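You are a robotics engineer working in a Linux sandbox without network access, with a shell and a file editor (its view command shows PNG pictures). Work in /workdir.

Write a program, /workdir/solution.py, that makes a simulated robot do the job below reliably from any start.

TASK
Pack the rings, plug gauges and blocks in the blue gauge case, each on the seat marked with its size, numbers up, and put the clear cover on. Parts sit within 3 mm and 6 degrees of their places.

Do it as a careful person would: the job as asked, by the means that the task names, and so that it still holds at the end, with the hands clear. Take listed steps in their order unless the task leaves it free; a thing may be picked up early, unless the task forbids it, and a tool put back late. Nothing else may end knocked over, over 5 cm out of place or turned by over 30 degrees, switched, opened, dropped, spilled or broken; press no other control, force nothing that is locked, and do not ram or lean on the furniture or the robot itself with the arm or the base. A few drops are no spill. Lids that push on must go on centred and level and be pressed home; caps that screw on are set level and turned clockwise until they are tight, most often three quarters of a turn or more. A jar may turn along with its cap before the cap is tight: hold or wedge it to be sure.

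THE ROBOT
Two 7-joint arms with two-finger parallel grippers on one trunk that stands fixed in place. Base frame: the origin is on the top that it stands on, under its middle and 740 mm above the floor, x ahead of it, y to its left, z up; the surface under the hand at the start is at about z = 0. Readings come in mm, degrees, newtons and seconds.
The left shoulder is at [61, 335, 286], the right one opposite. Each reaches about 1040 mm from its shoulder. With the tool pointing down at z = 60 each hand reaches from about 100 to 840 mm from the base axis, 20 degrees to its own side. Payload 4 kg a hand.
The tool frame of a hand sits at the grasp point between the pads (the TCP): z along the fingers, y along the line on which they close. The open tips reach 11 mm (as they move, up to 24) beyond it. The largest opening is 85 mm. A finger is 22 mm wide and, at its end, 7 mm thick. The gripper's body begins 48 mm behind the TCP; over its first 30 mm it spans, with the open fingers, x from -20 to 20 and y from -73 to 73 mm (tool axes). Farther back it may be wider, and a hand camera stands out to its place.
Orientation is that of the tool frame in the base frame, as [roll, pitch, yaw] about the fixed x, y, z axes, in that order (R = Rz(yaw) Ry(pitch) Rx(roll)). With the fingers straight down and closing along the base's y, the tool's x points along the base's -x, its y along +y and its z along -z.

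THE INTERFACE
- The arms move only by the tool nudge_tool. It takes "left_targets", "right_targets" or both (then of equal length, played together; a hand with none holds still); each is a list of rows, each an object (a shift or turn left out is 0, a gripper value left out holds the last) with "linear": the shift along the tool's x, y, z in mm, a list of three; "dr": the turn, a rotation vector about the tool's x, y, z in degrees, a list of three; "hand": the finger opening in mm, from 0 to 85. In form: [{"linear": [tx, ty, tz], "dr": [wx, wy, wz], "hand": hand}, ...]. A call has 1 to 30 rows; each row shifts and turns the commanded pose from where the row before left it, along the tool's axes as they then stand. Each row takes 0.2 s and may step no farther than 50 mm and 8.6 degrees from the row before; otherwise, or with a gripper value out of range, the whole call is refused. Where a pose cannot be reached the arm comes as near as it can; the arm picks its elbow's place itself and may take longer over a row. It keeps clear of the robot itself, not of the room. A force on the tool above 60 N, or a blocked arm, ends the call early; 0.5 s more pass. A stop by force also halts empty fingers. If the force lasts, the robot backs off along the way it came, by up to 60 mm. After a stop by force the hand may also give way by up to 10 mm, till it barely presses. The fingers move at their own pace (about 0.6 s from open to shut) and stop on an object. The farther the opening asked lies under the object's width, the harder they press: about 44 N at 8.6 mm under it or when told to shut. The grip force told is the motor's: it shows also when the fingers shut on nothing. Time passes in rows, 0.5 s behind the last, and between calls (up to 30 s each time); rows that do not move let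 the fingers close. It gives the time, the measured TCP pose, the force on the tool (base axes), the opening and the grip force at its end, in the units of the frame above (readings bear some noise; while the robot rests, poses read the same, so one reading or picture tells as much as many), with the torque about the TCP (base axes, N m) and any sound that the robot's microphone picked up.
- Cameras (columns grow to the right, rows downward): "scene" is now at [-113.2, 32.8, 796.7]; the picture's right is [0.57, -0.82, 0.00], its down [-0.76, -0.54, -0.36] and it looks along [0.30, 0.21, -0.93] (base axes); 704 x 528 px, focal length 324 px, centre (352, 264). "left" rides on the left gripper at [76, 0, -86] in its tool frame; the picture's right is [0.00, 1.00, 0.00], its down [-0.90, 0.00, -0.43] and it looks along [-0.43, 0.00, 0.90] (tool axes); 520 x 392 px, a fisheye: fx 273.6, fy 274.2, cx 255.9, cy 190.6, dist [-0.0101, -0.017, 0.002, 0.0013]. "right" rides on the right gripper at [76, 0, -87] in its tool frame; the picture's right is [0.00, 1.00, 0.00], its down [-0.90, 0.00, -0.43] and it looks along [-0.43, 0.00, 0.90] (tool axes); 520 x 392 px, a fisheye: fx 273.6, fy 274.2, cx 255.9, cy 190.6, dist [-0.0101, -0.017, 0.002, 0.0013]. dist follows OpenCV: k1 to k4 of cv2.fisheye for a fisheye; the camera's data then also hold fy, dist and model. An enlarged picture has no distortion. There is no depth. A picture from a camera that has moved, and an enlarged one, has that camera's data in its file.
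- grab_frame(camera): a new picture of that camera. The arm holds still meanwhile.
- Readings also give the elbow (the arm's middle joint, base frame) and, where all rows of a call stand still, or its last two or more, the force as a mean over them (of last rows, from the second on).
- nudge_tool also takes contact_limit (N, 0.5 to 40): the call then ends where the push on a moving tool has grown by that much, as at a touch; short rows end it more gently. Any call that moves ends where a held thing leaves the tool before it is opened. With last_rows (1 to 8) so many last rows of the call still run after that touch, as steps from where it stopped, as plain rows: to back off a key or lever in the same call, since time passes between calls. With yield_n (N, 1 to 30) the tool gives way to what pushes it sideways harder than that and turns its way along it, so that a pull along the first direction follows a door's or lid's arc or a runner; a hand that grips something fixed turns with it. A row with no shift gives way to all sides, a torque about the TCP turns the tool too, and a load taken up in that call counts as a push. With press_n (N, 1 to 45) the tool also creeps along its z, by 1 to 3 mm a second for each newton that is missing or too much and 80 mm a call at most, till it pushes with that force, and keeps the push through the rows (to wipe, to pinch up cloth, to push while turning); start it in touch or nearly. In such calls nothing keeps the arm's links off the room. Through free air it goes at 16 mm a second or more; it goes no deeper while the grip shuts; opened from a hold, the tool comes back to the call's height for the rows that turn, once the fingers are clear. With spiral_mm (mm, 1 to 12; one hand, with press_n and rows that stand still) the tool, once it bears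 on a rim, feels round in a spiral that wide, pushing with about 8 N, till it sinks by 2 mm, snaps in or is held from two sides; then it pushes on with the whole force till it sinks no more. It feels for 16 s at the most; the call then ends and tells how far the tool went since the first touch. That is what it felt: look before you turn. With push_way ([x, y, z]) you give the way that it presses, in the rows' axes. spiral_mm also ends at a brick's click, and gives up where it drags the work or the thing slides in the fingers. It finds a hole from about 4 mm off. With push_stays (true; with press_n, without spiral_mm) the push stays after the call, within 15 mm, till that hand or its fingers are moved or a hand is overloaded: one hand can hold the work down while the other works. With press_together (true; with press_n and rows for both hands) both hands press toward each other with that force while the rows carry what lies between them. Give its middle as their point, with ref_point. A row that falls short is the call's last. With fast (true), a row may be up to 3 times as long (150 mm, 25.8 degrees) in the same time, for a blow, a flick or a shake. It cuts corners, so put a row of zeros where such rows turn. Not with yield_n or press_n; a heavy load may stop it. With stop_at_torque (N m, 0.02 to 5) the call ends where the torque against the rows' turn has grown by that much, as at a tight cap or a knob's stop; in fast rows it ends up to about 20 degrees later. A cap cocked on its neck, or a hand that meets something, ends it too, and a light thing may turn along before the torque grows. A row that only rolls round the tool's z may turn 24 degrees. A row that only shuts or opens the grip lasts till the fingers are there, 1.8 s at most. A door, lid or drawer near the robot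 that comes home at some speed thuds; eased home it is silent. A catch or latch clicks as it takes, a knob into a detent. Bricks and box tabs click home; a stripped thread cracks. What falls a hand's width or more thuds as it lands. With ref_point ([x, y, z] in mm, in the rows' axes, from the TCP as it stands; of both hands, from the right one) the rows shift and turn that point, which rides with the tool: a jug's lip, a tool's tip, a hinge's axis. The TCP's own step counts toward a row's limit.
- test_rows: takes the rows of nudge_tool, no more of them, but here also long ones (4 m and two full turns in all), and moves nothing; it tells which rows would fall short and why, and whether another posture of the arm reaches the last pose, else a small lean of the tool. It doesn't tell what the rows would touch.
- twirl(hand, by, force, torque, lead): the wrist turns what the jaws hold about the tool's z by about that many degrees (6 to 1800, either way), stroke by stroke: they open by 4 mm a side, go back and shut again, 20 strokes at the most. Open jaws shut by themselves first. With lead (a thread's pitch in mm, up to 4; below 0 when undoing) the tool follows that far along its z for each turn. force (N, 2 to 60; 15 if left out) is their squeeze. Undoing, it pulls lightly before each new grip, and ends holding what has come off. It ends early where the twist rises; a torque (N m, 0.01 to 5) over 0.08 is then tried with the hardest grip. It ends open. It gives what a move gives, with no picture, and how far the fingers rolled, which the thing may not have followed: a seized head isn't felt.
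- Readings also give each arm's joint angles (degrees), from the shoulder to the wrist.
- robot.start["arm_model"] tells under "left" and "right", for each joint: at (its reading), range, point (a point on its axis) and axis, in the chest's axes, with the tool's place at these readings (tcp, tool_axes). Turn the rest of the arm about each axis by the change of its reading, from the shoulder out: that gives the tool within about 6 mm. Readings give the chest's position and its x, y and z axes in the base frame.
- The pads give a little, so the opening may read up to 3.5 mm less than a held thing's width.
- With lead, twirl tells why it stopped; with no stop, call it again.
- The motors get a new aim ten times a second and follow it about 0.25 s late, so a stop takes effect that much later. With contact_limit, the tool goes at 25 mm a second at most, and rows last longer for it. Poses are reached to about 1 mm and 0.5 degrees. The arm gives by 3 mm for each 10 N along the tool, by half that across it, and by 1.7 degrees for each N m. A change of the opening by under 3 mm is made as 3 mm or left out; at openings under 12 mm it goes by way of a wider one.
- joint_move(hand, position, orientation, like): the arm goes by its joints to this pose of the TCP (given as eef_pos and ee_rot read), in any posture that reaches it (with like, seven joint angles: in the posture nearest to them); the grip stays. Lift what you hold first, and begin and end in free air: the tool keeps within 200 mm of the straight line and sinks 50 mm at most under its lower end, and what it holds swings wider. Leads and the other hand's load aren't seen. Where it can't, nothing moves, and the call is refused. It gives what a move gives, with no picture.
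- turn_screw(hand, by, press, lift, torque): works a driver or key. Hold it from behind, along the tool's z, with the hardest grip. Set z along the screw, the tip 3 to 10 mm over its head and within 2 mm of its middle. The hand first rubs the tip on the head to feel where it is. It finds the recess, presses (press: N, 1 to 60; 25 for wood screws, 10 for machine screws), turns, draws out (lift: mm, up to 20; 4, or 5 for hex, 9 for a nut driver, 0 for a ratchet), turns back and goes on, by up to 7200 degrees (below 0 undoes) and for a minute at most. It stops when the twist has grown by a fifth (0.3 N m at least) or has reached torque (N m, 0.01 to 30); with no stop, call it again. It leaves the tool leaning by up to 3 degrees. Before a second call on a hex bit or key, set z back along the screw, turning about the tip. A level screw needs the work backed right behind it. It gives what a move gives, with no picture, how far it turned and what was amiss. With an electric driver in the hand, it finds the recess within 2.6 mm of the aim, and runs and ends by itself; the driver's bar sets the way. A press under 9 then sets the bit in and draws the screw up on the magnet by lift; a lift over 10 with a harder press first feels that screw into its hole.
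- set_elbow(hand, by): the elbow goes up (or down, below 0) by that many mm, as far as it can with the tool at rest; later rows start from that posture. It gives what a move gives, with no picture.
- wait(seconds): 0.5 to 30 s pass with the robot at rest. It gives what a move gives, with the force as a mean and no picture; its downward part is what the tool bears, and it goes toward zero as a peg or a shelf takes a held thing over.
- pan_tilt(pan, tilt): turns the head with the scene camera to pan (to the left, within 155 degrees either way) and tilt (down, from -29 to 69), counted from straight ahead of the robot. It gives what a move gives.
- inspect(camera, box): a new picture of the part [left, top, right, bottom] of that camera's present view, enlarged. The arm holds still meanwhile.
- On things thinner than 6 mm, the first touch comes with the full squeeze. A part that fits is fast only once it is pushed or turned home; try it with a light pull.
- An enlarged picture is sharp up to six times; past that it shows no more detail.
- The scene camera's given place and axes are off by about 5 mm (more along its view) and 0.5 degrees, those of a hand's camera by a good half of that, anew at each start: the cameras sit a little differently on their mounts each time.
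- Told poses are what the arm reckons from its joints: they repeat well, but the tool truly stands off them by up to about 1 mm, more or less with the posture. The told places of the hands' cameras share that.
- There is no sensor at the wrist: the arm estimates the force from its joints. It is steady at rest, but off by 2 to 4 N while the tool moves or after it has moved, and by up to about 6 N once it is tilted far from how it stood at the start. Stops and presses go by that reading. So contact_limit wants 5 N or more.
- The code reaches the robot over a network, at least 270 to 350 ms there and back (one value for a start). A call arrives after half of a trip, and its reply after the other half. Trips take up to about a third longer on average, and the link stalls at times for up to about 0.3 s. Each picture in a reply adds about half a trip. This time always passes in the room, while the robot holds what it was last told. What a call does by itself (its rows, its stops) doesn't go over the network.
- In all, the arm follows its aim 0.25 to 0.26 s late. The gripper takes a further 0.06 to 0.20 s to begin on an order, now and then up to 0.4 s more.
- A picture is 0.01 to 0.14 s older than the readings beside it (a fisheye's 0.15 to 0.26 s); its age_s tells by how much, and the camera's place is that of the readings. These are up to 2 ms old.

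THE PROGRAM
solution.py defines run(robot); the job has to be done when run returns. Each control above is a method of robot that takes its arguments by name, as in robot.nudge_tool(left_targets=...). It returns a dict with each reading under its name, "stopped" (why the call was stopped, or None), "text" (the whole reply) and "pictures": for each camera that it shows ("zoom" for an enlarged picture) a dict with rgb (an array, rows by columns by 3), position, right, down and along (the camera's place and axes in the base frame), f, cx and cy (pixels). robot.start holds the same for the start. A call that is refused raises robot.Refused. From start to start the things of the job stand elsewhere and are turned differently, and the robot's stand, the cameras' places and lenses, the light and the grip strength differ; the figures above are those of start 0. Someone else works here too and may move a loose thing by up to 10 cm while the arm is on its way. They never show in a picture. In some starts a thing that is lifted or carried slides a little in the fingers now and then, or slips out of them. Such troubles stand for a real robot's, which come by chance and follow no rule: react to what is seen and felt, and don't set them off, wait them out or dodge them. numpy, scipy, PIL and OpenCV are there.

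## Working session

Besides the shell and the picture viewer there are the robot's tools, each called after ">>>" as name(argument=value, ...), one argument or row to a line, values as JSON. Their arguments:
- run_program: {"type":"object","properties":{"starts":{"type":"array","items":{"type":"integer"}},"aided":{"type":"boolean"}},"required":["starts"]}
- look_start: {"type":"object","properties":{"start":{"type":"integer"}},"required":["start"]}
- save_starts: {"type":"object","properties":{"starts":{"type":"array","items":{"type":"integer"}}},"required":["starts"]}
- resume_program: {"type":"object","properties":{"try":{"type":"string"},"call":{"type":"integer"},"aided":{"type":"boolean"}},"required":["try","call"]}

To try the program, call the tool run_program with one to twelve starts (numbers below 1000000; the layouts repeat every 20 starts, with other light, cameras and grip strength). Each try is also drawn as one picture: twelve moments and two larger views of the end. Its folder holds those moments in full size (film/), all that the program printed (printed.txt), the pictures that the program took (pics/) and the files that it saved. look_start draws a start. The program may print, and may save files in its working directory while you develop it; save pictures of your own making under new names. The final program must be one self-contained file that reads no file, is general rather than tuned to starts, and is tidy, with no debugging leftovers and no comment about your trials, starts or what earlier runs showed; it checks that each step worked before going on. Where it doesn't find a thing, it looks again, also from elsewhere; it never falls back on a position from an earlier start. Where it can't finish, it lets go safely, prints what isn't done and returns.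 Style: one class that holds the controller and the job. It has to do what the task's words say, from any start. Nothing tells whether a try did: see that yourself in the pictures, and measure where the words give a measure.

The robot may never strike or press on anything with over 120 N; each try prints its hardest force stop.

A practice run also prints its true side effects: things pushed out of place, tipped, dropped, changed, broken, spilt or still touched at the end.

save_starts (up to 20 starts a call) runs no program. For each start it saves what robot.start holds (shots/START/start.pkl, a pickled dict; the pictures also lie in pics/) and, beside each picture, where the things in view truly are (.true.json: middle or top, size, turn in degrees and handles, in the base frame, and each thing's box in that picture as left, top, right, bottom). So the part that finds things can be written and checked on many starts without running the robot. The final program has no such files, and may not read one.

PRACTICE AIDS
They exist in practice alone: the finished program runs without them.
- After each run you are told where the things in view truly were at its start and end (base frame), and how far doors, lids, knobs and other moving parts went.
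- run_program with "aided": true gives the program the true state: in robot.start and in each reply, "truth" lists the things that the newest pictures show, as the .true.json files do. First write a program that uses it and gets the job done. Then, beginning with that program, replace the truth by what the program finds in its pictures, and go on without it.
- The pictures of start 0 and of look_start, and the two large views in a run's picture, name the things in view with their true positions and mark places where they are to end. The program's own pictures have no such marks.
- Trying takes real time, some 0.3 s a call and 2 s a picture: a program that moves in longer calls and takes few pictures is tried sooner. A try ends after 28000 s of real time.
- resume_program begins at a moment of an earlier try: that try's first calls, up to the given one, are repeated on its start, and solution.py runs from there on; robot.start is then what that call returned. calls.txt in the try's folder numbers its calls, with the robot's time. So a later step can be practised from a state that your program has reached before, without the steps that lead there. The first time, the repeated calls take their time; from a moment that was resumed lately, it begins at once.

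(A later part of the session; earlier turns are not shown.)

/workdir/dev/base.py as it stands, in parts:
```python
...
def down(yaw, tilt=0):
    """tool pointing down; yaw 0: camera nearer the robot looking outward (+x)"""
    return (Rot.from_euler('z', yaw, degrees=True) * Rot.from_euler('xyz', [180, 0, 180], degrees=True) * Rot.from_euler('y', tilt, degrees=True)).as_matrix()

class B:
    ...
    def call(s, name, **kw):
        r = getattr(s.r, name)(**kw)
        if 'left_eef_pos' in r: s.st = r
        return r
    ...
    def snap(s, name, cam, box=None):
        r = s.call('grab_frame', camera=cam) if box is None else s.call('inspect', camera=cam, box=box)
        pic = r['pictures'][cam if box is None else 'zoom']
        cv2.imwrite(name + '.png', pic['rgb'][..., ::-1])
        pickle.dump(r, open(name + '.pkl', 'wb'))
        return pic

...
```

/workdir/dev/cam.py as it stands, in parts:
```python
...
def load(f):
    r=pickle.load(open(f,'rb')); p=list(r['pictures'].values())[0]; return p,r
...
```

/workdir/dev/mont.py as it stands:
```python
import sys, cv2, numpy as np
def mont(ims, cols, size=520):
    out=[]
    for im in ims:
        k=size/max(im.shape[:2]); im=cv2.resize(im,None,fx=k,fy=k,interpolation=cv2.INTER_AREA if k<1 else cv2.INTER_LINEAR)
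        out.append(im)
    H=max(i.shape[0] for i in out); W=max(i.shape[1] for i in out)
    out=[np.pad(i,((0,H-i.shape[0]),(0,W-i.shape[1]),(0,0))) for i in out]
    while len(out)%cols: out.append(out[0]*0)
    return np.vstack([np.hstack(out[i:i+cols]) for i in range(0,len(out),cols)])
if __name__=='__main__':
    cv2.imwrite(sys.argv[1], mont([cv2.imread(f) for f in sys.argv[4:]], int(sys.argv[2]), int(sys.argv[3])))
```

```bash
cd /workdir; cat src/p2_vision.py; cat dev/cam.py dev/base.py
```

```text
# ---------------------------------------------------------------- pictures

def project(view, points):
    x, y, z = ((points - view.pose[:3, 3]) @ view.pose[:3, :3]).T
    if view.dist is None:
        scale = 1 / np.maximum(z, 1e-3)
    else:
        radius = np.hypot(x, y) + 1e-9
        angle = np.minimum(np.arctan2(radius, z), 1.4)
        scale = angle * np.polyval([*view.dist[::-1], 1], angle ** 2) / radius
    return np.c_[x * scale, y * scale] * view.focal + view.centre


def on_level(view, pixels, z):
    """The points at height z that the pixels show."""
    flat = (np.atleast_2d(pixels) - view.centre) / view.focal
    rays = np.c_[flat, np.ones(len(flat))]
    if view.dist is not None:
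        angle = radius = norm(flat, axis=1) + 1e-9
        for _ in range(4):
            angle = radius / np.polyval([*view.dist[::-1], 1], angle ** 2)
        rays = np.c_[flat * (np.sin(angle) / radius)[:, None], np.cos(angle)]
    rays = rays @ view.pose[:3, :3].T
    return view.pose[:3, 3] + rays * ((z - view.pose[2, 3]) / np.minimum(rays[:, 2], -1e-3))[:, None]


def in_frame(view, pixels, margin=3):
    inside = ((pixels > margin) & (pixels < np.array(view.rgb.shape[1::-1]) - 1 - margin)).all(1)
    if view.dist is not None:
        inside &= norm((pixels - view.centre) / view.focal, axis=1) < 0.97
    return inside


def pixel_size(view, point):
    return norm(point - view.pose[:3, 3]) / view.focal[0]


def sample(image, pixels):
    return map_coordinates(image, [pixels[..., 1], pixels[..., 0]], order=1, mode="nearest")


def tone(view, name):
    """A picture of one value in which a kind of thing is brighter than what lies round it."""
    if name not in view.tones:
        red, green, blue = cv2.split(view.rgb)
        image = {"warm": lambda: red - green, "blue": lambda: blue - green, "dark": lambda: -view.rgb.max(2),
                 "pale": lambda: np.minimum(red, blue), "print": lambda: np.minimum(red, green)}[name]()
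        view.tones[name] = cv2.GaussianBlur(image, (0, 0), 0.6)
    return view.tones[name]


def colour_mask(view, kind):
    red, green, blue = cv2.split(cv2.GaussianBlur(view.rgb, (0, 0), 0.7))
    brightest = np.maximum(np.maximum(red, green), blue)
    if kind == "plug":
        return (red > 1.75 * green) & (red > 1.5 * blue) & (red > 45)
    if kind == "case":
        return (blue > 1.2 * green) & (blue > 1.5 * red)
    if kind in ("ring", "cover"):
        return (brightest < np.where(red > 0.89 * green, 112, 66)) & (blue < 1.25 * red + 4) & (red < 1.25 * blue + 4)
    return (red > 0.915 * green) & (red < 1.15 * green) & (abs(blue - green) < 0.13 * green) & (green > 85)


def patch(view, pose, half_x, half_y, step, name):
    """A tone on the pose's xy plane round its origin, and the plane's coordinates of those values."""
    x, y = np.meshgrid(np.arange(-half_x, half_x + 1e-6, step), np.arange(-half_y, half_y + 1e-6, step))
    pixels = project(view, apply(pose, np.c_[x.ravel(), y.ravel(), np.zeros(x.size)]))
    return sample(tone(view, name), pixels).reshape(x.shape), x, y


def glyphs(view, pose, half_x, half_y, radius=np.inf):
    """White print round the pose's origin, brought to a standard size and turn; None if there is none."""
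    values, x, y = patch(view, pose, half_x, half_y, half_x / 80, "print")
    within = np.hypot(x, y) < radius
    ground, peak = np.percentile(values[within], [30, 97])
    if peak - ground < 30:
        return None
    ink = np.clip((values - ground) / (peak - ground) - 0.25, 0, 0.6) * within
    spots = np.argwhere(ink > 0)[:, ::-1]
    weights = ink[ink > 0]
    spreads, axes = np.linalg.eigh(np.cov(spots.T, aweights=weights))
    along = axes[:, 1]
    u, v = np.meshgrid(np.linspace(-2.1, 2.1, 72), np.linspace(-2.3, 2.3, 28))
    grid = (np.average(spots, 0, weights) + u[..., None] * along * np.sqrt(spreads[1])
            + v[..., None] * [-along[1], along[0]] * np.sqrt(spreads[0]))
    text = cv2.GaussianBlur(sample(ink, grid), (0, 0), 1.2)
    return (text - text.mean()) / norm(text - text.mean())


# ---------------------------------------------------------------- fitting shapes to pictures
# A mark is a row: a point of the thing (3), a direction in the picture (2), how far along that
# direction the point was seen (1) and a weight (1), which is 0 if it was sought and not found.

def seek(view, image, points, pixels, normals, reach, least, ridge=0.0):
    """Marks where the image falls off along the normals, or where it has a ridge of that half width."""
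    wing = max(1.5, 2 * np.max(ridge))
    steps = np.arange(-np.ceil(reach + wing), np.ceil(reach + wing) + 0.1, 0.5)

    def line(offset):
        along = steps + np.reshape(offset, (-1, 1))
        return sample(image, pixels[:, None] + along[..., None] * normals[:, None])

    if np.any(ridge):
        strength = gaussian_filter1d(line(0) - np.maximum(line(-2 * ridge), line(2 * ridge)), 1.5, axis=1)
    else:
        strength = line(-1.2) - line(1.2)
    peaks = (strength >= np.roll(strength, 1, 1)) & (strength >= np.roll(strength, -1, 1)) & (abs(steps) <= reach)
    liking = np.where(peaks, np.minimum(strength, 4 * least) + 0.1 * strength, 0) * np.exp(-(steps / reach) ** 2)
    rows, best = np.arange(len(points)), liking.argmax(1).clip(1, len(steps) - 2)
    before, top, after = (strength[rows, best + k] for k in (-1, 0, 1))
    found = steps[best] + 0.25 * np.clip((after - before) / np.maximum(2 * top - before - after, 1e-6), -1, 1)
    return np.c_[points, normals, (pixels * normals).sum(1) + found, (top > least) & peaks[rows, best]]


def in_sight(view, points, behind_too=False, grow=0.0):
    """Which points the view shows; behind_too also leaves out those seen against the view's own fingers."""
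    eye = view.pose[:3, 3]
    ends = eye + 2 * (points - eye) if behind_too else points
    fingers = placed(np.eye(4), view.fingers, grow)
    return in_frame(view, project(view, points)) & ~hidden(eye, ends, fingers) & ~hidden(eye, points, view.screens)


def outline_marks(view, thing, pose, reach):
    """Marks along the silhouette of the thing's outline."""
    corners = outline_of(thing.kind, thing.size)
    rays = unit(apply(pose, corners) - view.pose[:3, 3])
    ahead = unit(rays.mean(0))
    right = unit(np.cross(view.pose[:3, 1], ahead))
    flat = rays @ np.c_[right, np.cross(ahead, right)] / np.maximum(rays @ ahead, 0.02)[:, None]
    order = cv2.convexHull(np.float32(flat * 1000), returnPoints=False).ravel()
    loop = corners[np.r_[order, order[0]]]
    length = np.r_[0, np.cumsum(norm(np.diff(loop, axis=0), axis=1))]
    stations = (np.arange(90) + 0.5) * length[-1] / 90
    points, onward = (np.stack([np.interp(stations + d, length, axis) for axis in loop.T], 1) for d in (0, 0.05))
    grow = -1.0 if thing.kind == "plug" else 1.5
    shown = in_sight(view, apply(pose, points), thing.kind in ("ring", "cover"), grow)
    points, onward = points[shown], onward[shown]
    pixels = project(view, apply(pose, points))
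    tangents = unit(project(view, apply(pose, onward)) - pixels)
    name, least = {"plug": ("warm", 22), "ring": ("dark", 14), "cover": ("dark", 14), "case": ("blue", 12)}.get(
        thing.kind, ("warm", 5))
    return seek(view, tone(view, name), points, pixels, tangents[:, ::-1] * [1, -1], reach, least)


def rim_marks(view, pose, reach):
    """Marks along the pale band round the cover's foot."""
    corners = rectangle(112.9, 92.9, 4.5)
    shares = np.linspace(0.06, 0.94, 24)[:, None]
    points = np.vstack([a + shares * (b - a) for a, b in zip(corners, np.roll(corners, 1, 0))])
    ways = np.repeat(unit(np.roll(corners, 1, 0) - corners), len(shares), 0)
    shown = in_sight(view, apply(pose, points), grow=4)
    points, ways = points[shown], ways[shown]
    if not len(points):
        return np.zeros((0, 7))
    world = apply(pose, points)
    pixels = project(view, world)
    normals = unit(project(view, apply(pose, points + ways)) - pixels)[:, ::-1] * [1, -1]
    half_width = np.maximum(1, 2.2 * view.focal[0] / norm(world - view.pose[:3, 3], axis=1))
    return seek(view, tone(view, "pale"), points, pixels, normals, reach, 4, half_width)


def label_marks(view, pose):
    """Two marks for the centre of each seat's marking that is wholly in sight."""
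    marks = []
    for x, y, half in LABELS.values():
        label = pose @ shift(x, y, LABEL_TOP)
        border = np.vstack([rectangle(half + 1, 6, 0), rectangle(half / 2, 6, 0), rectangle(0, 6, 0)])
        if not in_sight(view, apply(label, border), grow=1.5).all() or pixel_size(view, point_of(label)) > 1.3:
            continue
        for _ in range(3):
            values, u, v = patch(view, label, half + 2.5, 7, 0.25, "print")
            ink = np.clip(values - np.percentile(values, 25) - 15, 0, None) + 1e-6
            label = label @ shift(np.average(u, weights=ink), np.average(v, weights=ink))
        spread = np.sqrt(np.average(u ** 2, weights=ink)) / half
        edge = np.r_[ink[0], ink[-1], ink[:, 0], ink[:, -1]].max() / ink.max()
        if ink.max() > 50 and edge < 0.25 and 0.44 < spread < 0.6:
            column, row = project(view, point_of(label)[None])[0]
            marks += [[x, y, LABEL_TOP, 1, 0, column, 8], [x, y, LABEL_TOP, 0, 1, row, 8]]
    return np.reshape(marks, (-1, 7))


def marks_of(view, thing, pose, reach):
    marks = outline_marks(view, thing, pose, reach)
    if thing.kind == "cover":
        marks[:, 6] *= 0.1
        return np.vstack([marks, rim_marks(view, pose, reach)])
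    if thing.kind == "case" and reach * pixel_size(view, pose[:3, 3]) < 3.5:
        return np.vstack([marks, label_marks(view, pose)])
    return marks


def misses(view, marks, pose):
    return (project(view, apply(pose, marks[:, :3])) * marks[:, 3:5]).sum(1) - marks[:, 5]


def fit(views, thing, spread, reach, axes=np.eye(4)):
    """The thing moved so that it matches the views, with the share of its marks that agree as its score.

    spread tells how far it may shift along and turn about the given axes, and reach how far off it may be."""
    middle = apply(thing.pose, outline_of(thing.kind, thing.size)).mean(0)
    pivot = shift(*middle)
    pivot[:3, :3] = axes[:3, :3]
    start, prior, change = inv(pivot) @ thing.pose, 1 / np.square(spread), np.zeros(6)
    sizes = [pixel_size(view, middle) for view in views]

    def errors(values):
        pose = pivot @ screw(values) @ start
        return np.concatenate([misses(view, m, pose) for view, m in zip(views, marks)])

    for share in (1, 0.6, 0.3, 0.15, 0):
        reaches = [max(2.5, share * reach / size) for size in sizes]
        marks = [marks_of(view, thing, pivot @ screw(change) @ start, r) for view, r in zip(views, reaches)]
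        weights = np.concatenate([m[:, 6] for m in marks])
        soft = np.concatenate([np.full(len(m), r / 4) for m, r in zip(marks, reaches)])
        error = errors(change)
        rates = np.stack([(errors(change + 0.01 * step) - error) / 0.01 for step in np.eye(6)], 1)
        for _ in range(4):
            weighted = rates.T * weights / (1 + (error / soft) ** 2)
            step = np.linalg.solve(weighted @ rates + np.diag(prior), weighted @ error + prior * change)
            change, error = change - step, error - rates @ step
    tolerance = np.concatenate([np.full(len(m), max(0.8, 0.35 / size)) for m, size in zip(marks, sizes)])
    agreeing = (weights > 0) / (1 + (error / tolerance) ** 4)
    return Record(**{**vars(thing), "pose": pivot @ screw(change) @ start, "marks": marks, "seen": len(error),
                     "score": agreeing.sum() / max(len(error), 25)})
import numpy as np, cv2, pickle
from scipy.spatial.transform import Rotation as Rot
from base import project
def load(f):
    r=pickle.load(open(f,'rb')); p=list(r['pictures'].values())[0]; return p,r
def ray(pic, uv):
    uv=np.atleast_2d(uv).astype(float)
    x=(uv[:,0]-pic['cx'])/pic['f']; y=(uv[:,1]-pic['cy'])/pic.get('fy',pic['f'])
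    if pic.get('model')=='fisheye':
        td=np.hypot(x,y)+1e-12; t=td.copy(); k=pic['dist']
        for _ in range(10): t=td/(1+k[0]*t**2+k[1]*t**4+k[2]*t**6+k[3]*t**8)
        d=np.stack([np.sin(t)*x/td,np.sin(t)*y/td,np.cos(t)],-1)
    else: d=np.stack([x,y,np.ones_like(x)],-1)
    d=d@np.stack([pic['right'],pic['down'],pic['along']]); return d/np.linalg.norm(d,axis=1,keepdims=True)
def onz(pic,uv,z):
    d=ray(pic,uv); return pic['position']+d*((z-pic['position'][2])/d[:,2])[:,None]
def tri(obs):
    A=np.zeros((3,3)); b=np.zeros(3)
    for pic,uv in obs:
        d=ray(pic,uv)[0]; M=np.eye(3)-np.outer(d,d); A+=M; b+=M@pic['position']
    return np.linalg.solve(A,b)
def rect(pic,origin,ax,ay,w,h,res):
    X,Y=np.meshgrid(np.arange(w)*res,np.arange(h)*res)
    P=np.array(origin)+X.reshape(-1,1)*np.array(ax)+Y.reshape(-1,1)*np.array(ay)
    uv=project(pic,P).astype(np.float32).reshape(h,w,2)
    return cv2.remap(pic['rgb'],uv[...,0],uv[...,1],cv2.INTER_CUBIC)
import numpy as np, cv2, pickle
from scipy.spatial.transform import Rotation as Rot

def down(yaw, tilt=0):
    """tool pointing down; yaw 0: camera nearer the robot looking outward (+x)"""
    return (Rot.from_euler('z', yaw, degrees=True) * Rot.from_euler('xyz', [180, 0, 180], degrees=True) * Rot.from_euler('y', tilt, degrees=True)).as_matrix()

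class B:
    def __init__(s, robot):
        s.r = robot; s.st = robot.start; s.log = []
    def call(s, name, **kw):
        r = getattr(s.r, name)(**kw)
        if 'left_eef_pos' in r: s.st = r
        return r
    def pose(s, h):
        return np.array(s.st[h + '_eef_pos'], float), Rot.from_euler('xyz', s.st[h + '_ee_rot'], degrees=True).as_matrix()
    def rows(s, h, p, R, hand=None, step=45., turn=8.):
        p0, R0 = s.pose(h)
        p = np.array(p, float)
        rv = Rot.from_matrix(R0.T @ R).as_rotvec()
        n = int(max(1, np.ceil(np.linalg.norm(p - p0) / step), np.ceil(np.degrees(np.linalg.norm(rv)) / turn)))
        out = []; Rc = R0
        for i in range(n):
            row = dict(linear=(Rc.T @ (p - p0) / n).tolist(), dr=np.degrees(rv / n).tolist())
            if hand is not None: row['hand'] = hand
            out.append(row); Rc = Rc @ Rot.from_rotvec(rv / n).as_matrix()
        return out
    def move(s, h, p, R, hand=None, step=45., **kw):
        rows = s.rows(h, p, R, hand, step)
        for i in range(0, len(rows), 30):
            s.call('nudge_tool', **{h + '_targets': rows[i:i + 30]}, **kw)
        p1, R1 = s.pose(h)
        print('move', h, np.round(p, 1), 'err', np.round(p1 - p, 2), np.round(np.degrees(Rot.from_matrix(R1 @ R.T).as_rotvec()), 2), s.st['stopped'], list(s.st['pictures']), s.st['clock'])
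    def snap(s, name, cam, box=None):
        r = s.call('grab_frame', camera=cam) if box is None else s.call('inspect', camera=cam, box=box)
        pic = r['pictures'][cam if box is None else 'zoom']
        cv2.imwrite(name + '.png', pic['rgb'][..., ::-1])
        pickle.dump(r, open(name + '.pkl', 'wb'))
        return pic

def project(pic, P):
    d = np.atleast_2d(P) - pic['position']
    x, y, z = d @ pic['right'], d @ pic['down'], d @ pic['along']
    if pic.get('model') == 'fisheye':
        r = np.hypot(x, y) + 1e-9; t = np.arctan2(r, z); k = pic['dist']
        td = t * (1 + k[0] * t**2 + k[1] * t**4 + k[2] * t**6 + k[3] * t**8)
        return np.stack([pic['cx'] + pic['f'] * td * x / r, pic['cy'] + pic['fy'] * td * y / r], -1)
    return np.stack([pic['cx'] + pic['f'] * x / z, pic['cy'] + pic.get('fy', pic['f']) * y / z], -1)
```

View /workdir/start0/pics/000_scene.png

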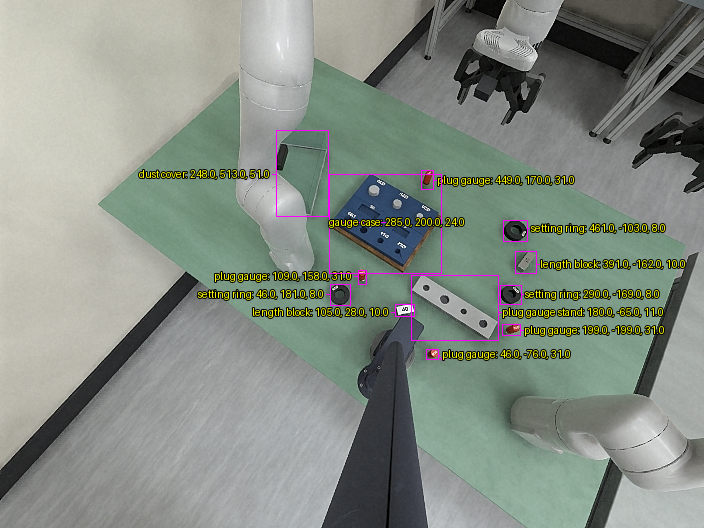

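```bash
cd /workdir; python3 dev/mont.py pics/a.png 4 390 runs/005_start0/case_a.png runs/005_start0/plug_a.png runs/005_start0/ring_a.png runs/005_start0/block_az.png runs/005_start0/cover_a.png runs/007_start0/p200.png runs/007_start0/b550.png runs/007_start0/r300.png; cat solution.py | head -60; python3 -c "
import pickle
s=pickle.load(open('shots/0/start.pkl','rb'))
print(s.keys()); print({k:v for k,v in s['pictures']['left'].items() if k!='rgb'}); print({k:v for k,v in s['pictures']['scene'].items() if k!='rgb'}); print(s['arm_model']['left'])
"; cat shots/0/pics/000_scene.true.json | head -c 1500
```

```text
import numpy as np, cv2, pickle
from scipy.spatial.transform import Rotation as Rot

def down(yaw, tilt=0):
    """tool pointing down; yaw 0: camera nearer the robot looking outward (+x)"""
    return (Rot.from_euler('z', yaw, degrees=True) * Rot.from_euler('xyz', [180, 0, 180], degrees=True) * Rot.from_euler('y', tilt, degrees=True)).as_matrix()

class B:
    def __init__(s, robot):
        s.r = robot; s.st = robot.start; s.log = []
    def call(s, name, **kw):
        r = getattr(s.r, name)(**kw)
        if 'left_eef_pos' in r: s.st = r
        return r
    def pose(s, h):
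        return np.array(s.st[h + '_eef_pos'], float), Rot.from_euler('xyz', s.st[h + '_ee_rot'], degrees=True).as_matrix()
    def rows(s, h, p, R, hand=None, step=45., turn=8.):
        p0, R0 = s.pose(h)
        p = np.array(p, float)
        rv = Rot.from_matrix(R0.T @ R).as_rotvec()
        n = int(max(1, np.ceil(np.linalg.norm(p - p0) / step), np.ceil(np.degrees(np.linalg.norm(rv)) / turn)))
        out = []; Rc = R0
        for i in range(n):
            row = dict(linear=(Rc.T @ (p - p0) / n).tolist(), dr=np.degrees(rv / n).tolist())
            if hand is not None: row['hand'] = hand
            out.append(row); Rc = Rc @ Rot.from_rotvec(rv / n).as_matrix()
        return out
    def move(s, h, p, R, hand=None, step=45., **kw):
        rows = s.rows(h, p, R, hand, step)
        for i in range(0, len(rows), 30):
            s.call('nudge_tool', **{h + '_targets': rows[i:i + 30]}, **kw)
        p1, R1 = s.pose(h)
        if np.abs(p1 - p).max() > 1.5: print('move', h, np.round(p, 1), 'err', np.round(p1 - p, 1), s.st['stopped'])
    def snap(s, name, cam, box=None):
        r = s.call('grab_frame', camera=cam) if box is None else s.call('inspect', camera=cam, box=box)
        pic = r['pictures'][cam if box is None else 'zoom']
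        cv2.imwrite(name + '.png', pic['rgb'][..., ::-1])
        pickle.dump(r, open(name + '.pkl', 'wb'))
        return pic

def project(pic, P):
    d = np.atleast_2d(P) - pic['position']
    x, y, z = d @ pic['right'], d @ pic['down'], d @ pic['along']
    if pic.get('model') == 'fisheye':
        r = np.hypot(x, y) + 1e-9; t = np.arctan2(r, z); k = pic['dist']
        td = t * (1 + k[0] * t**2 + k[1] * t**4 + k[2] * t**6 + k[3] * t**8)
        return np.stack([pic['cx'] + pic['f'] * td * x / r, pic['cy'] + pic['fy'] * td * y / r], -1)
    return np.stack([pic['cx'] + pic['f'] * x / z, pic['cy'] + pic.get('fy', pic['f']) * y / z], -1)

def eul(R): return Rot.from_matrix(R).as_euler('xyz', degrees=True).tolist()
def run(robot):
    b = B(robot)
    def jm(h, p, R, like=None):
        try: b.call('joint_move', hand=h, position=list(map(float, p)), orientation=eul(R), **(dict(like=like) if like else {}))
        except robot.Refused as e: print('refused', p, e)
    def test(h, pts):
        p0, R0 = b.pose(h); rows = []
        for p, R in pts:
            rows.append(dict(linear=(R0.T @ (np.array(p) - p0)).tolist(), dr=Rot.from_matrix(R0.T @ R).as_rotvec(degrees=True).tolist()))
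            p0, R0 = np.array(p), R
dict_keys(['stopped', 'text', 'clock', 'left_eef_pos', 'left_ee_rot', 'left_wrist_force', 'left_moment', 'left_grip_width', 'left_finger_force', 'left_joint angles', 'left_elbow', 'right_eef_pos', 'right_ee_rot', 'right_wrist_force', 'right_moment', 'right_grip_width', 'right_finger_force', 'right_joint angles', 'right_elbow', 'chest position', 'chest axes', 'head pan, tilt', 'pictures', 'arm_model'])
{'position': array([370.8, 109.8, 402.4]), 'right': array([ 0.0036,  1.    , -0.0018]), 'down': array([ 0.9025, -0.0024,  0.4305]), 'along': array([ 0.4305, -0.0031, -0.9026]), 'f': 273.6, 'cx': 255.9, 'cy': 190.6, 'fy': 274.2, 'dist': array([-0.0101, -0.017 ,  0.002 ,  0.0013]), 'model': 'fisheye', 'age_s': 0.17}
{'position': array([-113.2,   32.8,  796.7]), 'right': array([ 0.5747, -0.8184,  0.    ]), 'down': array([-0.7627, -0.5357, -0.3624]), 'along': array([ 0.2965,  0.2083, -0.932 ]), 'f': 324.1, 'cx': 352.0, 'cy': 264.0, 'age_s': 0.078}
{'at': [8.89, 21.76, -30.66, 81.08, 11.04, 80.11, 140.57], 'range': [[-175.0, 175.0], [-126.0, 126.0], [-175.0, 175.0], [2.0, 145.0], [-175.0, 175.0], [-117.0, 117.0], [-175.0, 175.0]], 'point': [[60.0, 330.0, -128.3], [60.8, 335.3, 0.0], [138.9, 329.6, 195.4], [212.1, 312.6, 392.0], [366.4, 176.6, 357.5], [446.7, 109.9, 339.4], [446.6, 109.6, 171.9]], 'axis': [[0.0, 0.0, -1.0], [0.1545, 0.988, 0.0], [0.3663, -0.0573, 0.9287], [0.6007, 0.7768, -0.1891], [0.7587, -0.6285, -0.1712], [0.6378, 0.7702, -0.0005], [0.0001, -0.0007, -1.0]], 'slides': [False, False, False, False, False, False, False], 'tcp': [446.6, 109.5, 29.9], 'tool_axes': [[-1.0, 0.0035, -0.0001], [0.0035, 1.0, -0.0007], [0.0001, -0.0007, -1.0]]}
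{"time_s": 0.0, "things": [{"name": "setting ring", "centre": [290.0, -169.0, 8.0], "size": [45.0, 45.0, 16.0], "yaw": 73.0, "tilt": 0, "foot_top_z": [0.0, 16.0], "box": [500, 285, 521, 304]}, {"name": "setting ring", "centre": [46.0, 181.0, 8.0], "size": [50.0, 50.0, 16.0], "yaw": 161.0, "tilt": 0, "foot_top_z": [0.0, 16.0], "box": [330, 284, 350, 305]}, {"name": "setting ring", "centre": [461.0, -103.0, 8.0], "size": [56.0, 56.0, 16.0], "yaw": -1.0, "tilt": 0, "foot_top_z": [0.0, 16.0], "box": [503, 220, 527, 241]}, {"name": "plug gauge", "centre": [199.0, -199.0, 31.0], "size": [17.0, 17.0, 62.0], "yaw": 138.0, "tilt": 0, "foot_top_z": [0.0, 62.0], "box": [502, 324, 520, 335]}, {"name": "plug gauge", "centre": [46.0, -76.0, 31.0], "size": [17.0, 17.0, 62.0], "yaw": -19.0, "tilt": 0, "foot_top_z": [0.0, 62.0], "box": [426, 349, 438, 359]}, {"name": "plug gauge", "centre": [109.0, 158.0, 31.0], "size": [17.0, 17.0, 62.0], "yaw": -50.0, "tilt": 0, "foot_top_z": [0.0, 62.0], "box": [358, 270, 366, 284]}, {"name": "plug gauge", "centre": [449.0, 170.0, 31.0], "size": [20.0, 20.0, 62.0], "yaw": 165.0, "tilt": 0, "foot_top_z": [0.0, 62.0], "box": [421, 170, 433, 189]}, {"name": "length block", "centre": [105.0, 28.0, 10.0], "size": [40.0, 20.0, 20.0], "yaw": -43.0, "tilt": 0, "foot_top_z": [0.0, 20.0], "box": [395, 304, 414, 316]}, {"name": "length block", "centre": [391.0, -162.0, 10.0], "size": [55.0, 20.0, 20.0], "yaw": 174.0, "tilt": 0, "foot_top_z": [0.0, 20.0], "box": [515,
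```

View /workdir/pics/a.png

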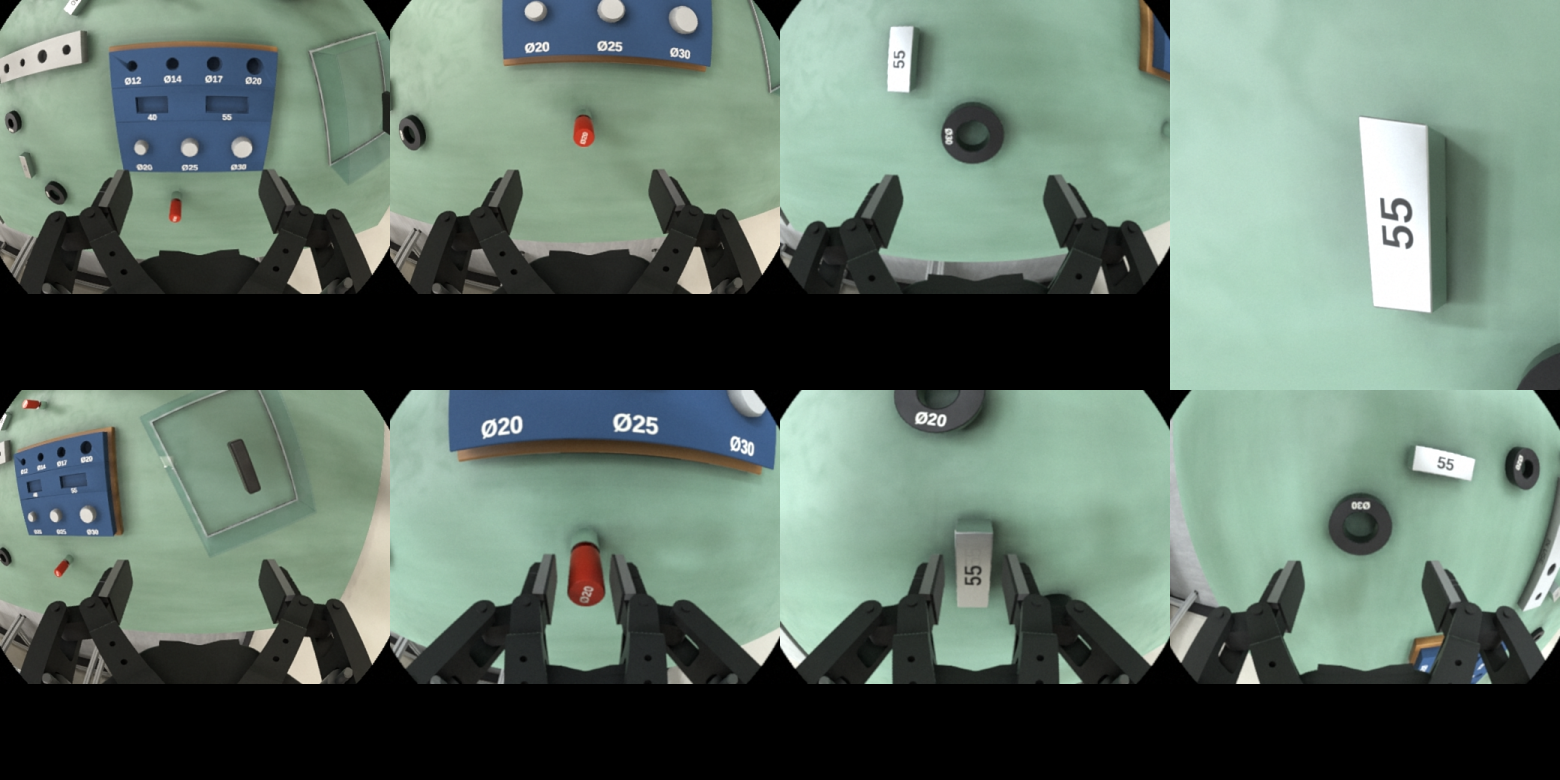

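```bash
cd /workdir; python3 - <<'E'
import pickle,json,glob,numpy as np
r=pickle.load(open('runs/005_start0/scene_z.pkl','rb')); p=r['pictures']['zoom']; print(p['rgb'].shape,{k:v for k,v in p.items() if k!='rgb'})
zs=set()
for n in range(20):
    s=pickle.load(open(f'shots/{n}/start.pkl','rb'))
    t=json.load(open(f'shots/{n}/pics/000_scene.true.json'))['things']
    zs|={x['foot_top_z'][0] for x in t}
    print(n,s['head pan, tilt'],np.round(s['pictures']['scene']['position']),np.round(s['left_eef_pos']),np.round(s['right_eef_pos']),s['chest position'],len(t))
print(zs)
E
cat > dev/collect.py <<'E'
import sys; sys.path.insert(0,'dev')
src=open('dev/base.py').read()
src+='''
def eul(R): return Rot.from_matrix(R).as_euler('xyz', degrees=True).tolist()
def run(robot):
    b = B(robot)
    pickle.dump(robot.start, open('start.pkl','wb'))
    b.call('pan_tilt', pan=0, tilt=69)
    rows = {}
    for h, s in (('left', 1), ('right', -1)):
        rows[h] = b.rows(h, [380, s * 600, 320], down(s * 20))
    n = max(map(len, rows.values()))
    b.call('nudge_tool', **{h + '_targets': rows[h] + [{}] * (n - len(rows[h])) for h in rows})
    print(b.st['stopped'], b.st['left_eef_pos'], b.st['right_eef_pos'], b.st['left_joint angles'], b.st['right_joint angles'], b.st['clock'])
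    pickle.dump(b.st, open('st.pkl','wb'))
    b.snap('sc', 'scene')
    b.snap('scl', 'scene', [80, 100, 380, 400])
    b.snap('scr', 'scene', [324, 100, 624, 400])
    b.snap('l', 'left'); b.snap('r', 'right')
'''
open('solution.py','w').write(src)
E
python3 dev/collect.py
```

```text
(528, 704, 3) {'position': array([-113.2,   32.8,  796.7]), 'right': array([ 0.5744, -0.8186,  0.    ]), 'down': array([-0.7629, -0.5354, -0.3624]), 'along': array([ 0.2966,  0.2081, -0.932 ]), 'f': 658.2, 'cx': 234.2, 'cy': 292.4, 'age_s': 0.103}
0 [35.1, 68.8] [-113.   33.  797.] [447. 110. 316.] [ 496. -222.  312.] [-0.0, -0.1, 285.8] 12
1 [9.5, 68.8] [-104.    9.  797.] [435. 149. 279.] [ 468. -276.  265.] [0.0, -0.0, 285.5] 11
2 [21.7, 64.4] [-102.   23.  801.] [428. 168. 288.] [ 490. -236.  304.] [-0.2, -0.1, 285.6] 12
3 [34.5, 59.2] [-103.   39.  807.] [518. 366. 310.] [374. -42. 292.] [-0.1, -0.1, 285.9] 12
4 [-23.1, 66.5] [-105.  -24.  799.] [444. 119. 296.] [ 471. -272.  267.] [0.0, 0.1, 286.0] 12
5 [25.2, 64.8] [-104.   26.  801.] [444. 118. 255.] [ 458. -293.  352.] [-0.0, -0.0, 285.9] 12
6 [30.4, 65.0] [-106.   31.  800.] [502. 375. 310.] [366. -86. 352.] [0.1, -0.1, 285.9] 12
7 [-19.8, 53.5] [-89. -26. 814.] [396. 233. 357.] [451. -93. 290.] [0.0, -0.1, 285.7] 12
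8 [34.8, 64.3] [-108.   36.  801.] [463. 284. 274.] [453. -79. 348.] [0.1, -0.0, 285.9] 12
9 [16.8, 60.6] [-95.  20. 806.] [493. 228. 251.] [ 433. -156.  336.] [-0.0, -0.0, 285.8] 12
10 [-18.3, 62.9] [-98. -20. 803.] [464. 284. 263.] [ 433. -154.  268.] [-0.1, 0.1, 285.8] 12
11 [-20.2, 58.5] [-94. -24. 808.] [484. 247. 302.] [ 440. -132.  293.] [-0.1, 0.0, 285.8] 12
12 [23.9, 66.3] [-105.   25.  799.] [433. 155. 266.] [ 467. -278.  254.] [-0.1, 0.1, 285.8] 12
13 [-20.2, 61.3] [-97. -23. 805.] [448. 104. 307.] [ 441. -319.  310.] [-0.1, 0.1, 286.0] 12
14 [-26.2, 68.8] [-108.  -25.  796.] [422. 183. 354.] [ 433. -156.  288.] [0.0, 0.1, 285.9] 12
15 [20.2, 68.8] [-106.   20.  797.] [448. 106. 313.] [ 468. -276.  265.] [-0.1, 0.1, 285.9] 12
16 [18.7, 61.8] [-97.  21. 804.] [479. 256. 290.] [ 446. -114.  267.] [0.1, -0.0, 286.0] 12
17 [-23.3, 50.6] [-88. -31. 818.] [450.  94. 294.] [ 474. -265.  338.] [0.1, 0.0, 285.9] 12
18 [21.5, 61.0] [-97.  25. 805.] [527. 352. 311.] [ 445. -115.  294.] [-0.0, 0.0, 285.9] 12
19 [-18.0, 60.6] [-96. -21. 806.] [452.  79. 353.] [ 478. -259.  306.] [0.1, -0.1, 285.8] 12
{0.0}
```

>>> run_program(
  starts=[1,3,4,8,12,14],
)

```text
start 1: the program ran to its end; ended at 8 s after 7 calls; force stops 0; side effects: none; picture: runs/009_start1/film.png
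truly, at the start (base frame, mm): setting ring middle [423.0, -39.0, 8.0], turned -72.0 degrees; setting ring middle [259.0, -213.0, 8.0], turned -8.0 degrees; setting ring middle [70.0, 141.0, 8.0], turned 172.0 degrees; plug gauge middle [179.0, -290.0, 31.0], turned -168.0 degrees; plug gauge middle [363.0, -154.0, 31.0], turned -24.0 degrees; plug gauge middle [225.0, -47.0, 31.0], turned 89.0 degrees; plug gauge middle [279.0, -19.0, 31.0], turned 39.0 degrees; length block middle [288.0, -88.0, 10.0], turned -177.0 degrees; length block middle [434.0, -144.0, 10.0], turned 178.0 degrees; dust cover middle [311.0, 469.0, 51.0], turned -89.0 degrees; gauge case middle [235.0, 150.0, 24.0], turned 90.0 degrees
truly, at the end (base frame, mm): setting ring middle [423.0, -39.0, 8.0], turned -72.0 degrees; setting ring middle [259.0, -213.0, 8.0], turned -8.0 degrees; setting ring middle [70.0, 141.0, 8.0], turned 172.0 degrees; plug gauge middle [179.0, -290.0, 31.0], turned -168.0 degrees; plug gauge middle [363.0, -154.0, 31.0], turned -24.0 degrees; plug gauge middle [225.0, -47.0, 31.0], turned 89.0 degrees; plug gauge middle [279.0, -19.0, 31.0], turned 39.0 degrees; length block middle [288.0, -88.0, 10.0], turned -177.0 degrees; length block middle [434.0, -144.0, 10.0], turned 178.0 degrees; dust cover middle [311.0, 469.0, 51.0], turned -89.0 degrees
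None [381.3, 598.9, 320.7] [379.6, -600.0, 320.1] [-83.5, 30.1, -71.1, 84.7, 28.6, 85.2, 172.6] [-86.2, 43.7, -92.6, 84.7, 43.9, 95.5, 158.0] 5.3

start 3: the program ran to its end; ended at 10 s after 7 calls; force stops 0; side effects: none; picture: runs/009_start3/film.png
truly, at the start (base frame, mm): setting ring middle [282.0, -200.0, 8.0], turned -14.0 degrees; setting ring middle [125.0, 3.0, 8.0], turned -144.0 degrees; setting ring middle [522.0, 55.0, 8.0], turned -116.0 degrees; plug gauge middle [487.0, 164.0, 31.0], turned -162.0 degrees; plug gauge middle [186.0, 102.0, 31.0], turned 112.0 degrees; plug gauge middle [318.0, -28.0, 31.0], turned 73.0 degrees; plug gauge middle [178.0, 224.0, 31.0], turned -16.0 degrees; length block middle [475.0, -122.0, 10.0], turned -14.0 degrees; length block middle [307.0, 49.0, 10.0], turned 102.0 degrees; dust cover middle [309.0, 589.0, 51.0], turned 133.0 degrees; plug gauge stand middle [230.0, -15.0, 11.0], turned 90.0 degrees; gauge case middle [335.0, 250.0, 24.0], turned 90.0 degrees
truly, at the end (base frame, mm): setting ring middle [282.0, -200.0, 8.0], turned -14.0 degrees; setting ring middle [125.0, 3.0, 8.0], turned -144.0 degrees; setting ring middle [522.0, 55.0, 8.0], turned -116.0 degrees; plug gauge middle [487.0, 164.0, 31.0], turned -162.0 degrees; plug gauge middle [186.0, 102.0, 31.0], turned 112.0 degrees; plug gauge middle [318.0, -28.0, 31.0], turned 73.0 degrees; plug gauge middle [178.0, 224.0, 31.0], turned -16.0 degrees; length block middle [475.0, -122.0, 10.0], turned -14.0 degrees; length block middle [307.0, 49.0, 10.0], turned 102.0 degrees; dust cover middle [309.0, 589.0, 51.0], turned 133.0 degrees; drill middle [197.0, -783.0, 56.0], turned 90.0 degrees; deburring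 brush middle [400.0, -885.0, 31.0], turned 90.0 degrees; collet board middle [305.0, -855.0, 12.0], turned 90.0 degrees; end mill middle [197.0, -855.0, 50.0], turned 90.0 degrees
None [379.9, 599.8, 320.2] [379.9, -599.5, 319.3] [8.0, 26.7, 74.8, 87.9, -25.8, 85.1, -132.5] [-82.3, 28.2, -66.6, 84.8, 25.6, 84.0, 175.5] 7.7

start 4: the program ran to its end; ended at 8 s after 7 calls; force stops 0; side effects: none; picture: runs/009_start4/film.png
truly, at the start (base frame, mm): setting ring middle [508.0, -183.0, 8.0], turned -36.0 degrees; setting ring middle [153.0, 136.0, 8.0], turned -90.0 degrees; setting ring middle [618.0, -87.0, 8.0], turned -114.0 degrees; plug gauge middle [244.0, 108.0, 31.0], turned -114.0 degrees; plug gauge middle [222.0, -9.0, 31.0], turned 97.0 degrees; plug gauge middle [80.0, 21.0, 31.0], turned -33.0 degrees; plug gauge middle [89.0, -22.0, 31.0], turned -83.0 degrees; length block middle [250.0, 204.0, 10.0], turned 163.0 degrees; length block middle [415.0, 279.0, 10.0], turned -21.0 degrees; dust cover middle [341.0, -560.0, 51.0], turned 109.0 degrees; plug gauge stand middle [420.0, 65.0, 11.0], turned -90.0 degrees; gauge case middle [315.0, -200.0, 24.0], turned -90.0 degrees
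truly, at the end (base frame, mm): setting ring middle [508.0, -183.0, 8.0], turned -36.0 degrees; setting ring middle [153.0, 136.0, 8.0], turned -90.0 degrees; setting ring middle [618.0, -87.0, 8.0], turned -114.0 degrees; plug gauge middle [244.0, 108.0, 31.0], turned -114.0 degrees; plug gauge middle [222.0, -9.0, 31.0], turned 97.0 degrees; plug gauge middle [89.0, -22.0, 31.0], turned -83.0 degrees; length block middle [250.0, 204.0, 10.0], turned 163.0 degrees; length block middle [415.0, 279.0, 10.0], turned -21.0 degrees; dust cover middle [341.0, -560.0, 51.0], turned 109.0 degrees; drill middle [453.0, 833.0, 56.0], turned -90.0 degrees; end mill middle [453.0, 905.0, 50.0], turned -90.0 degrees; collet board middle [345.0, 905.0, 12.0], turned -90.0 degrees
None [380.4, 598.9, 319.9] [379.8, -600.2, 319.3] [-82.3, 28.2, -66.9, 84.7, 25.8, 84.0, 175.2] [-86.3, 43.2, -91.9, 84.8, 43.4, 94.9, 158.4] 5.6

start 8: the program ran to its end; ended at 9 s after 7 calls; force stops 0; side effects: none; picture: runs/009_start8/film.png
truly, at the start (base frame, mm): setting ring middle [346.0, -5.0, 8.0], turned 164.0 degrees; setting ring middle [551.0, 248.0, 8.0], turned -54.0 degrees; setting ring middle [321.0, 116.0, 8.0], turned 162.0 degrees; plug gauge middle [254.0, -51.0, 31.0], turned 169.0 degrees; plug gauge middle [462.0, 72.0, 31.0], turned -24.0 degrees; plug gauge middle [521.0, 30.0, 31.0], turned -37.0 degrees; plug gauge middle [452.0, 211.0, 31.0], turned -1.0 degrees; length block middle [287.0, -117.0, 10.0], turned -50.0 degrees; length block middle [196.0, -172.0, 10.0], turned 17.0 degrees; dust cover middle [148.0, 548.0, 51.0], turned -170.0 degrees; gauge case middle [285.0, 300.0, 24.0], turned 90.0 degrees; plug gauge stand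 middle [180.0, 35.0, 11.0], turned 90.0 degrees
truly, at the end (base frame, mm): setting ring middle [346.0, -5.0, 8.0], turned 164.0 degrees; setting ring middle [551.0, 248.0, 8.0], turned -54.0 degrees; setting ring middle [321.0, 116.0, 8.0], turned 162.0 degrees; plug gauge middle [254.0, -51.0, 31.0], turned 169.0 degrees; plug gauge middle [462.0, 72.0, 31.0], turned -24.0 degrees; plug gauge middle [521.0, 30.0, 31.0], turned -37.0 degrees; plug gauge middle [452.0, 211.0, 31.0], turned -1.0 degrees; length block middle [287.0, -117.0, 10.0], turned -50.0 degrees; length block middle [196.0, -172.0, 10.0], turned 17.0 degrees; dust cover middle [148.0, 548.0, 51.0], turned -170.0 degrees; deburring brush middle [350.0, -835.0, 31.0], turned 90.0 degrees; drill middle [147.0, -733.0, 56.0], turned 90.0 degrees; collet board middle [255.0, -805.0, 12.0], turned 90.0 degrees; end mill middle [147.0, -805.0, 50.0], turned 90.0 degrees; gauge case middle [285.0, 300.0, 24.0], turned 90.0 degrees; reamer middle [147.0, -877.0, 58.0], turned 90.0 degrees
None [379.3, 599.7, 319.9] [380.3, -599.2, 320.5] [-85.8, 35.5, -80.6, 84.8, 35.1, 89.0, 166.6] [-82.4, 28.1, -66.8, 84.8, 25.7, 84.0, 175.4] 6.2

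start 12: the program ran to its end; ended at 7 s after 7 calls; force stops 0; side effects: none; picture: runs/009_start12/film.png
truly, at the start (base frame, mm): setting ring middle [303.0, -108.0, 8.0], turned 15.0 degrees; setting ring middle [-36.0, 189.0, 8.0], turned -31.0 degrees; setting ring middle [279.0, -10.0, 8.0], turned -105.0 degrees; plug gauge middle [0.0, 288.0, 31.0], turned 164.0 degrees; plug gauge middle [291.0, -169.0, 31.0], turned -77.0 degrees; plug gauge middle [-67.0, 105.0, 31.0], turned 108.0 degrees; plug gauge middle [267.0, 90.0, 31.0], turned 80.0 degrees; length block middle [227.0, -98.0, 10.0], turned 62.0 degrees; length block middle [393.0, -126.0, 10.0], turned 122.0 degrees; dust cover middle [291.0, 542.0, 51.0], turned 23.0 degrees; gauge case middle [235.0, 250.0, 24.0], turned 90.0 degrees; plug gauge stand middle [130.0, -15.0, 11.0], turned 90.0 degrees
truly, at the end (base frame, mm): setting ring middle [303.0, -108.0, 8.0], turned 15.0 degrees; setting ring middle [-36.0, 189.0, 8.0], turned -31.0 degrees; setting ring middle [279.0, -10.0, 8.0], turned -105.0 degrees; plug gauge middle [0.0, 288.0, 31.0], turned 164.0 degrees; plug gauge middle [291.0, -169.0, 31.0], turned -77.0 degrees; plug gauge middle [-67.0, 105.0, 31.0], turned 108.0 degrees; plug gauge middle [267.0, 90.0, 31.0], turned 80.0 degrees; length block middle [227.0, -98.0, 10.0], turned 62.0 degrees; length block middle [393.0, -126.0, 10.0], turned 122.0 degrees; dust cover middle [291.0, 542.0, 51.0], turned 23.0 degrees; deburring brush middle [300.0, -885.0, 31.0], turned 90.0 degrees; drill middle [97.0, -783.0, 56.0], turned 90.0 degrees; collet board middle [205.0, -855.0, 12.0], turned 90.0 degrees
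None [379.4, 600.7, 320.3] [380.1, -599.7, 320.3] [-82.8, 28.3, -67.2, 84.8, 25.9, 83.9, 175.5] [-85.4, 34.9, -79.3, 84.5, 34.2, 88.6, 167.5] 4.7

start 14: the program ran to its end; ended at 8 s after 7 calls; force stops 0; side effects: none; picture: runs/009_start14/film.png
truly, at the start (base frame, mm): setting ring middle [155.0, 33.0, 8.0], turned -33.0 degrees; setting ring middle [421.0, -253.0, 8.0], turned 68.0 degrees; setting ring middle [496.0, 10.0, 8.0], turned -175.0 degrees; plug gauge middle [227.0, 37.0, 31.0], turned -73.0 degrees; plug gauge middle [418.0, 154.0, 31.0], turned 77.0 degrees; plug gauge middle [297.0, -32.0, 31.0], turned -17.0 degrees; plug gauge middle [255.0, -90.0, 31.0], turned 92.0 degrees; length block middle [70.0, -74.0, 10.0], turned -64.0 degrees; length block middle [263.0, 210.0, 10.0], turned 175.0 degrees; dust cover middle [186.0, -545.0, 51.0], turned -129.0 degrees; plug gauge stand middle [370.0, 15.0, 11.0], turned -90.0 degrees; gauge case middle [265.0, -250.0, 24.0], turned -90.0 degrees
truly, at the end (base frame, mm): setting ring middle [155.0, 33.0, 8.0], turned -33.0 degrees; setting ring middle [421.0, -253.0, 8.0], turned 68.0 degrees; setting ring middle [496.0, 10.0, 8.0], turned -175.0 degrees; plug gauge middle [227.0, 37.0, 31.0], turned -73.0 degrees; plug gauge middle [418.0, 154.0, 31.0], turned 77.0 degrees; plug gauge middle [297.0, -32.0, 31.0], turned -17.0 degrees; plug gauge middle [255.0, -90.0, 31.0], turned 92.0 degrees; length block middle [70.0, -74.0, 10.0], turned -64.0 degrees; length block middle [263.0, 210.0, 10.0], turned 175.0 degrees; dust cover middle [186.0, -545.0, 51.0], turned -129.0 degrees; drill middle [403.0, 783.0, 56.0], turned -90.0 degrees; end mill middle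 [403.0, 855.0, 50.0], turned -90.0 degrees; collet board middle [295.0, 855.0, 12.0], turned -90.0 degrees; reamer middle [403.0, 927.0, 58.0], turned -90.0 degrees; deburring brush middle [200.0, 885.0, 31.0], turned -90.0 degrees
None [379.4, 600.2, 319.4] [379.7, -600.6, 319.9] [-82.5, 28.2, -66.9, 84.9, 25.9, 83.8, 175.2] [-82.5, 28.3, -66.9, 84.7, 25.8, 84.0, 175.6] 5.2
```

```bash
cd /workdir; ls runs
```

```text
002_start1
003_start0
004_start0
005_start0
006_start0
007_start0
008_start0
009_start1
009_start12
009_start14
009_start3
009_start4
009_start8
```

```bash
cd /workdir; python3 dev/mont.py pics/a.png 4 400 runs/009_start4/{scl,scr,l,r}.png runs/009_start8/{scl,scr,l,r}.png runs/009_start12/{scl,scr,l,r}.png; python3 - <<'E'
import pickle,numpy as np
for n in (4,8):
    r=pickle.load(open(f'runs/009_start{n}/scl.pkl','rb')); p=r['pictures']['zoom']; print(p['rgb'].shape,{k:v for k,v in p.items() if k!='rgb'})
    s=pickle.load(open(f'runs/009_start{n}/st.pkl','rb')); print(s['left_elbow'],s['right_elbow'])
E
cat runs/009_start4/calls.txt | cut -c1-200
```

```text
(528, 704, 3) {'position': array([-1.028e+02, -1.000e-01,  7.967e+02]), 'right': array([-0.0018, -1.    ,  0.    ]), 'down': array([-0.9319,  0.0016, -0.3626]), 'along': array([ 3.626e-01, -6.000e-04, -9.319e-01]), 'f': 510.1, 'cx': 566.7, 'cy': 288.6, 'age_s': 0.026}
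[77.0, 523.2, 659.1] [67.1, -614.1, 597.0]
(528, 704, 3) {'position': array([-1.029e+02, -1.000e-01,  7.966e+02]), 'right': array([-0.0016, -1.    ,  0.    ]), 'down': array([-0.9326,  0.0015, -0.3609]), 'along': array([ 3.609e-01, -6.000e-04, -9.326e-01]), 'f': 631.8, 'cx': 566.7, 'cy': 288.6, 'age_s': 0.021}
[67.0, 569.0, 632.1] [76.0, -521.9, 660.0]
1 1.4 s pan_tilt
2 5.6 s nudge_tool
3 5.9 s grab_frame
4 6.4 s inspect
5 6.9 s inspect
6 7.3 s grab_frame
7 7.8 s grab_frame
```

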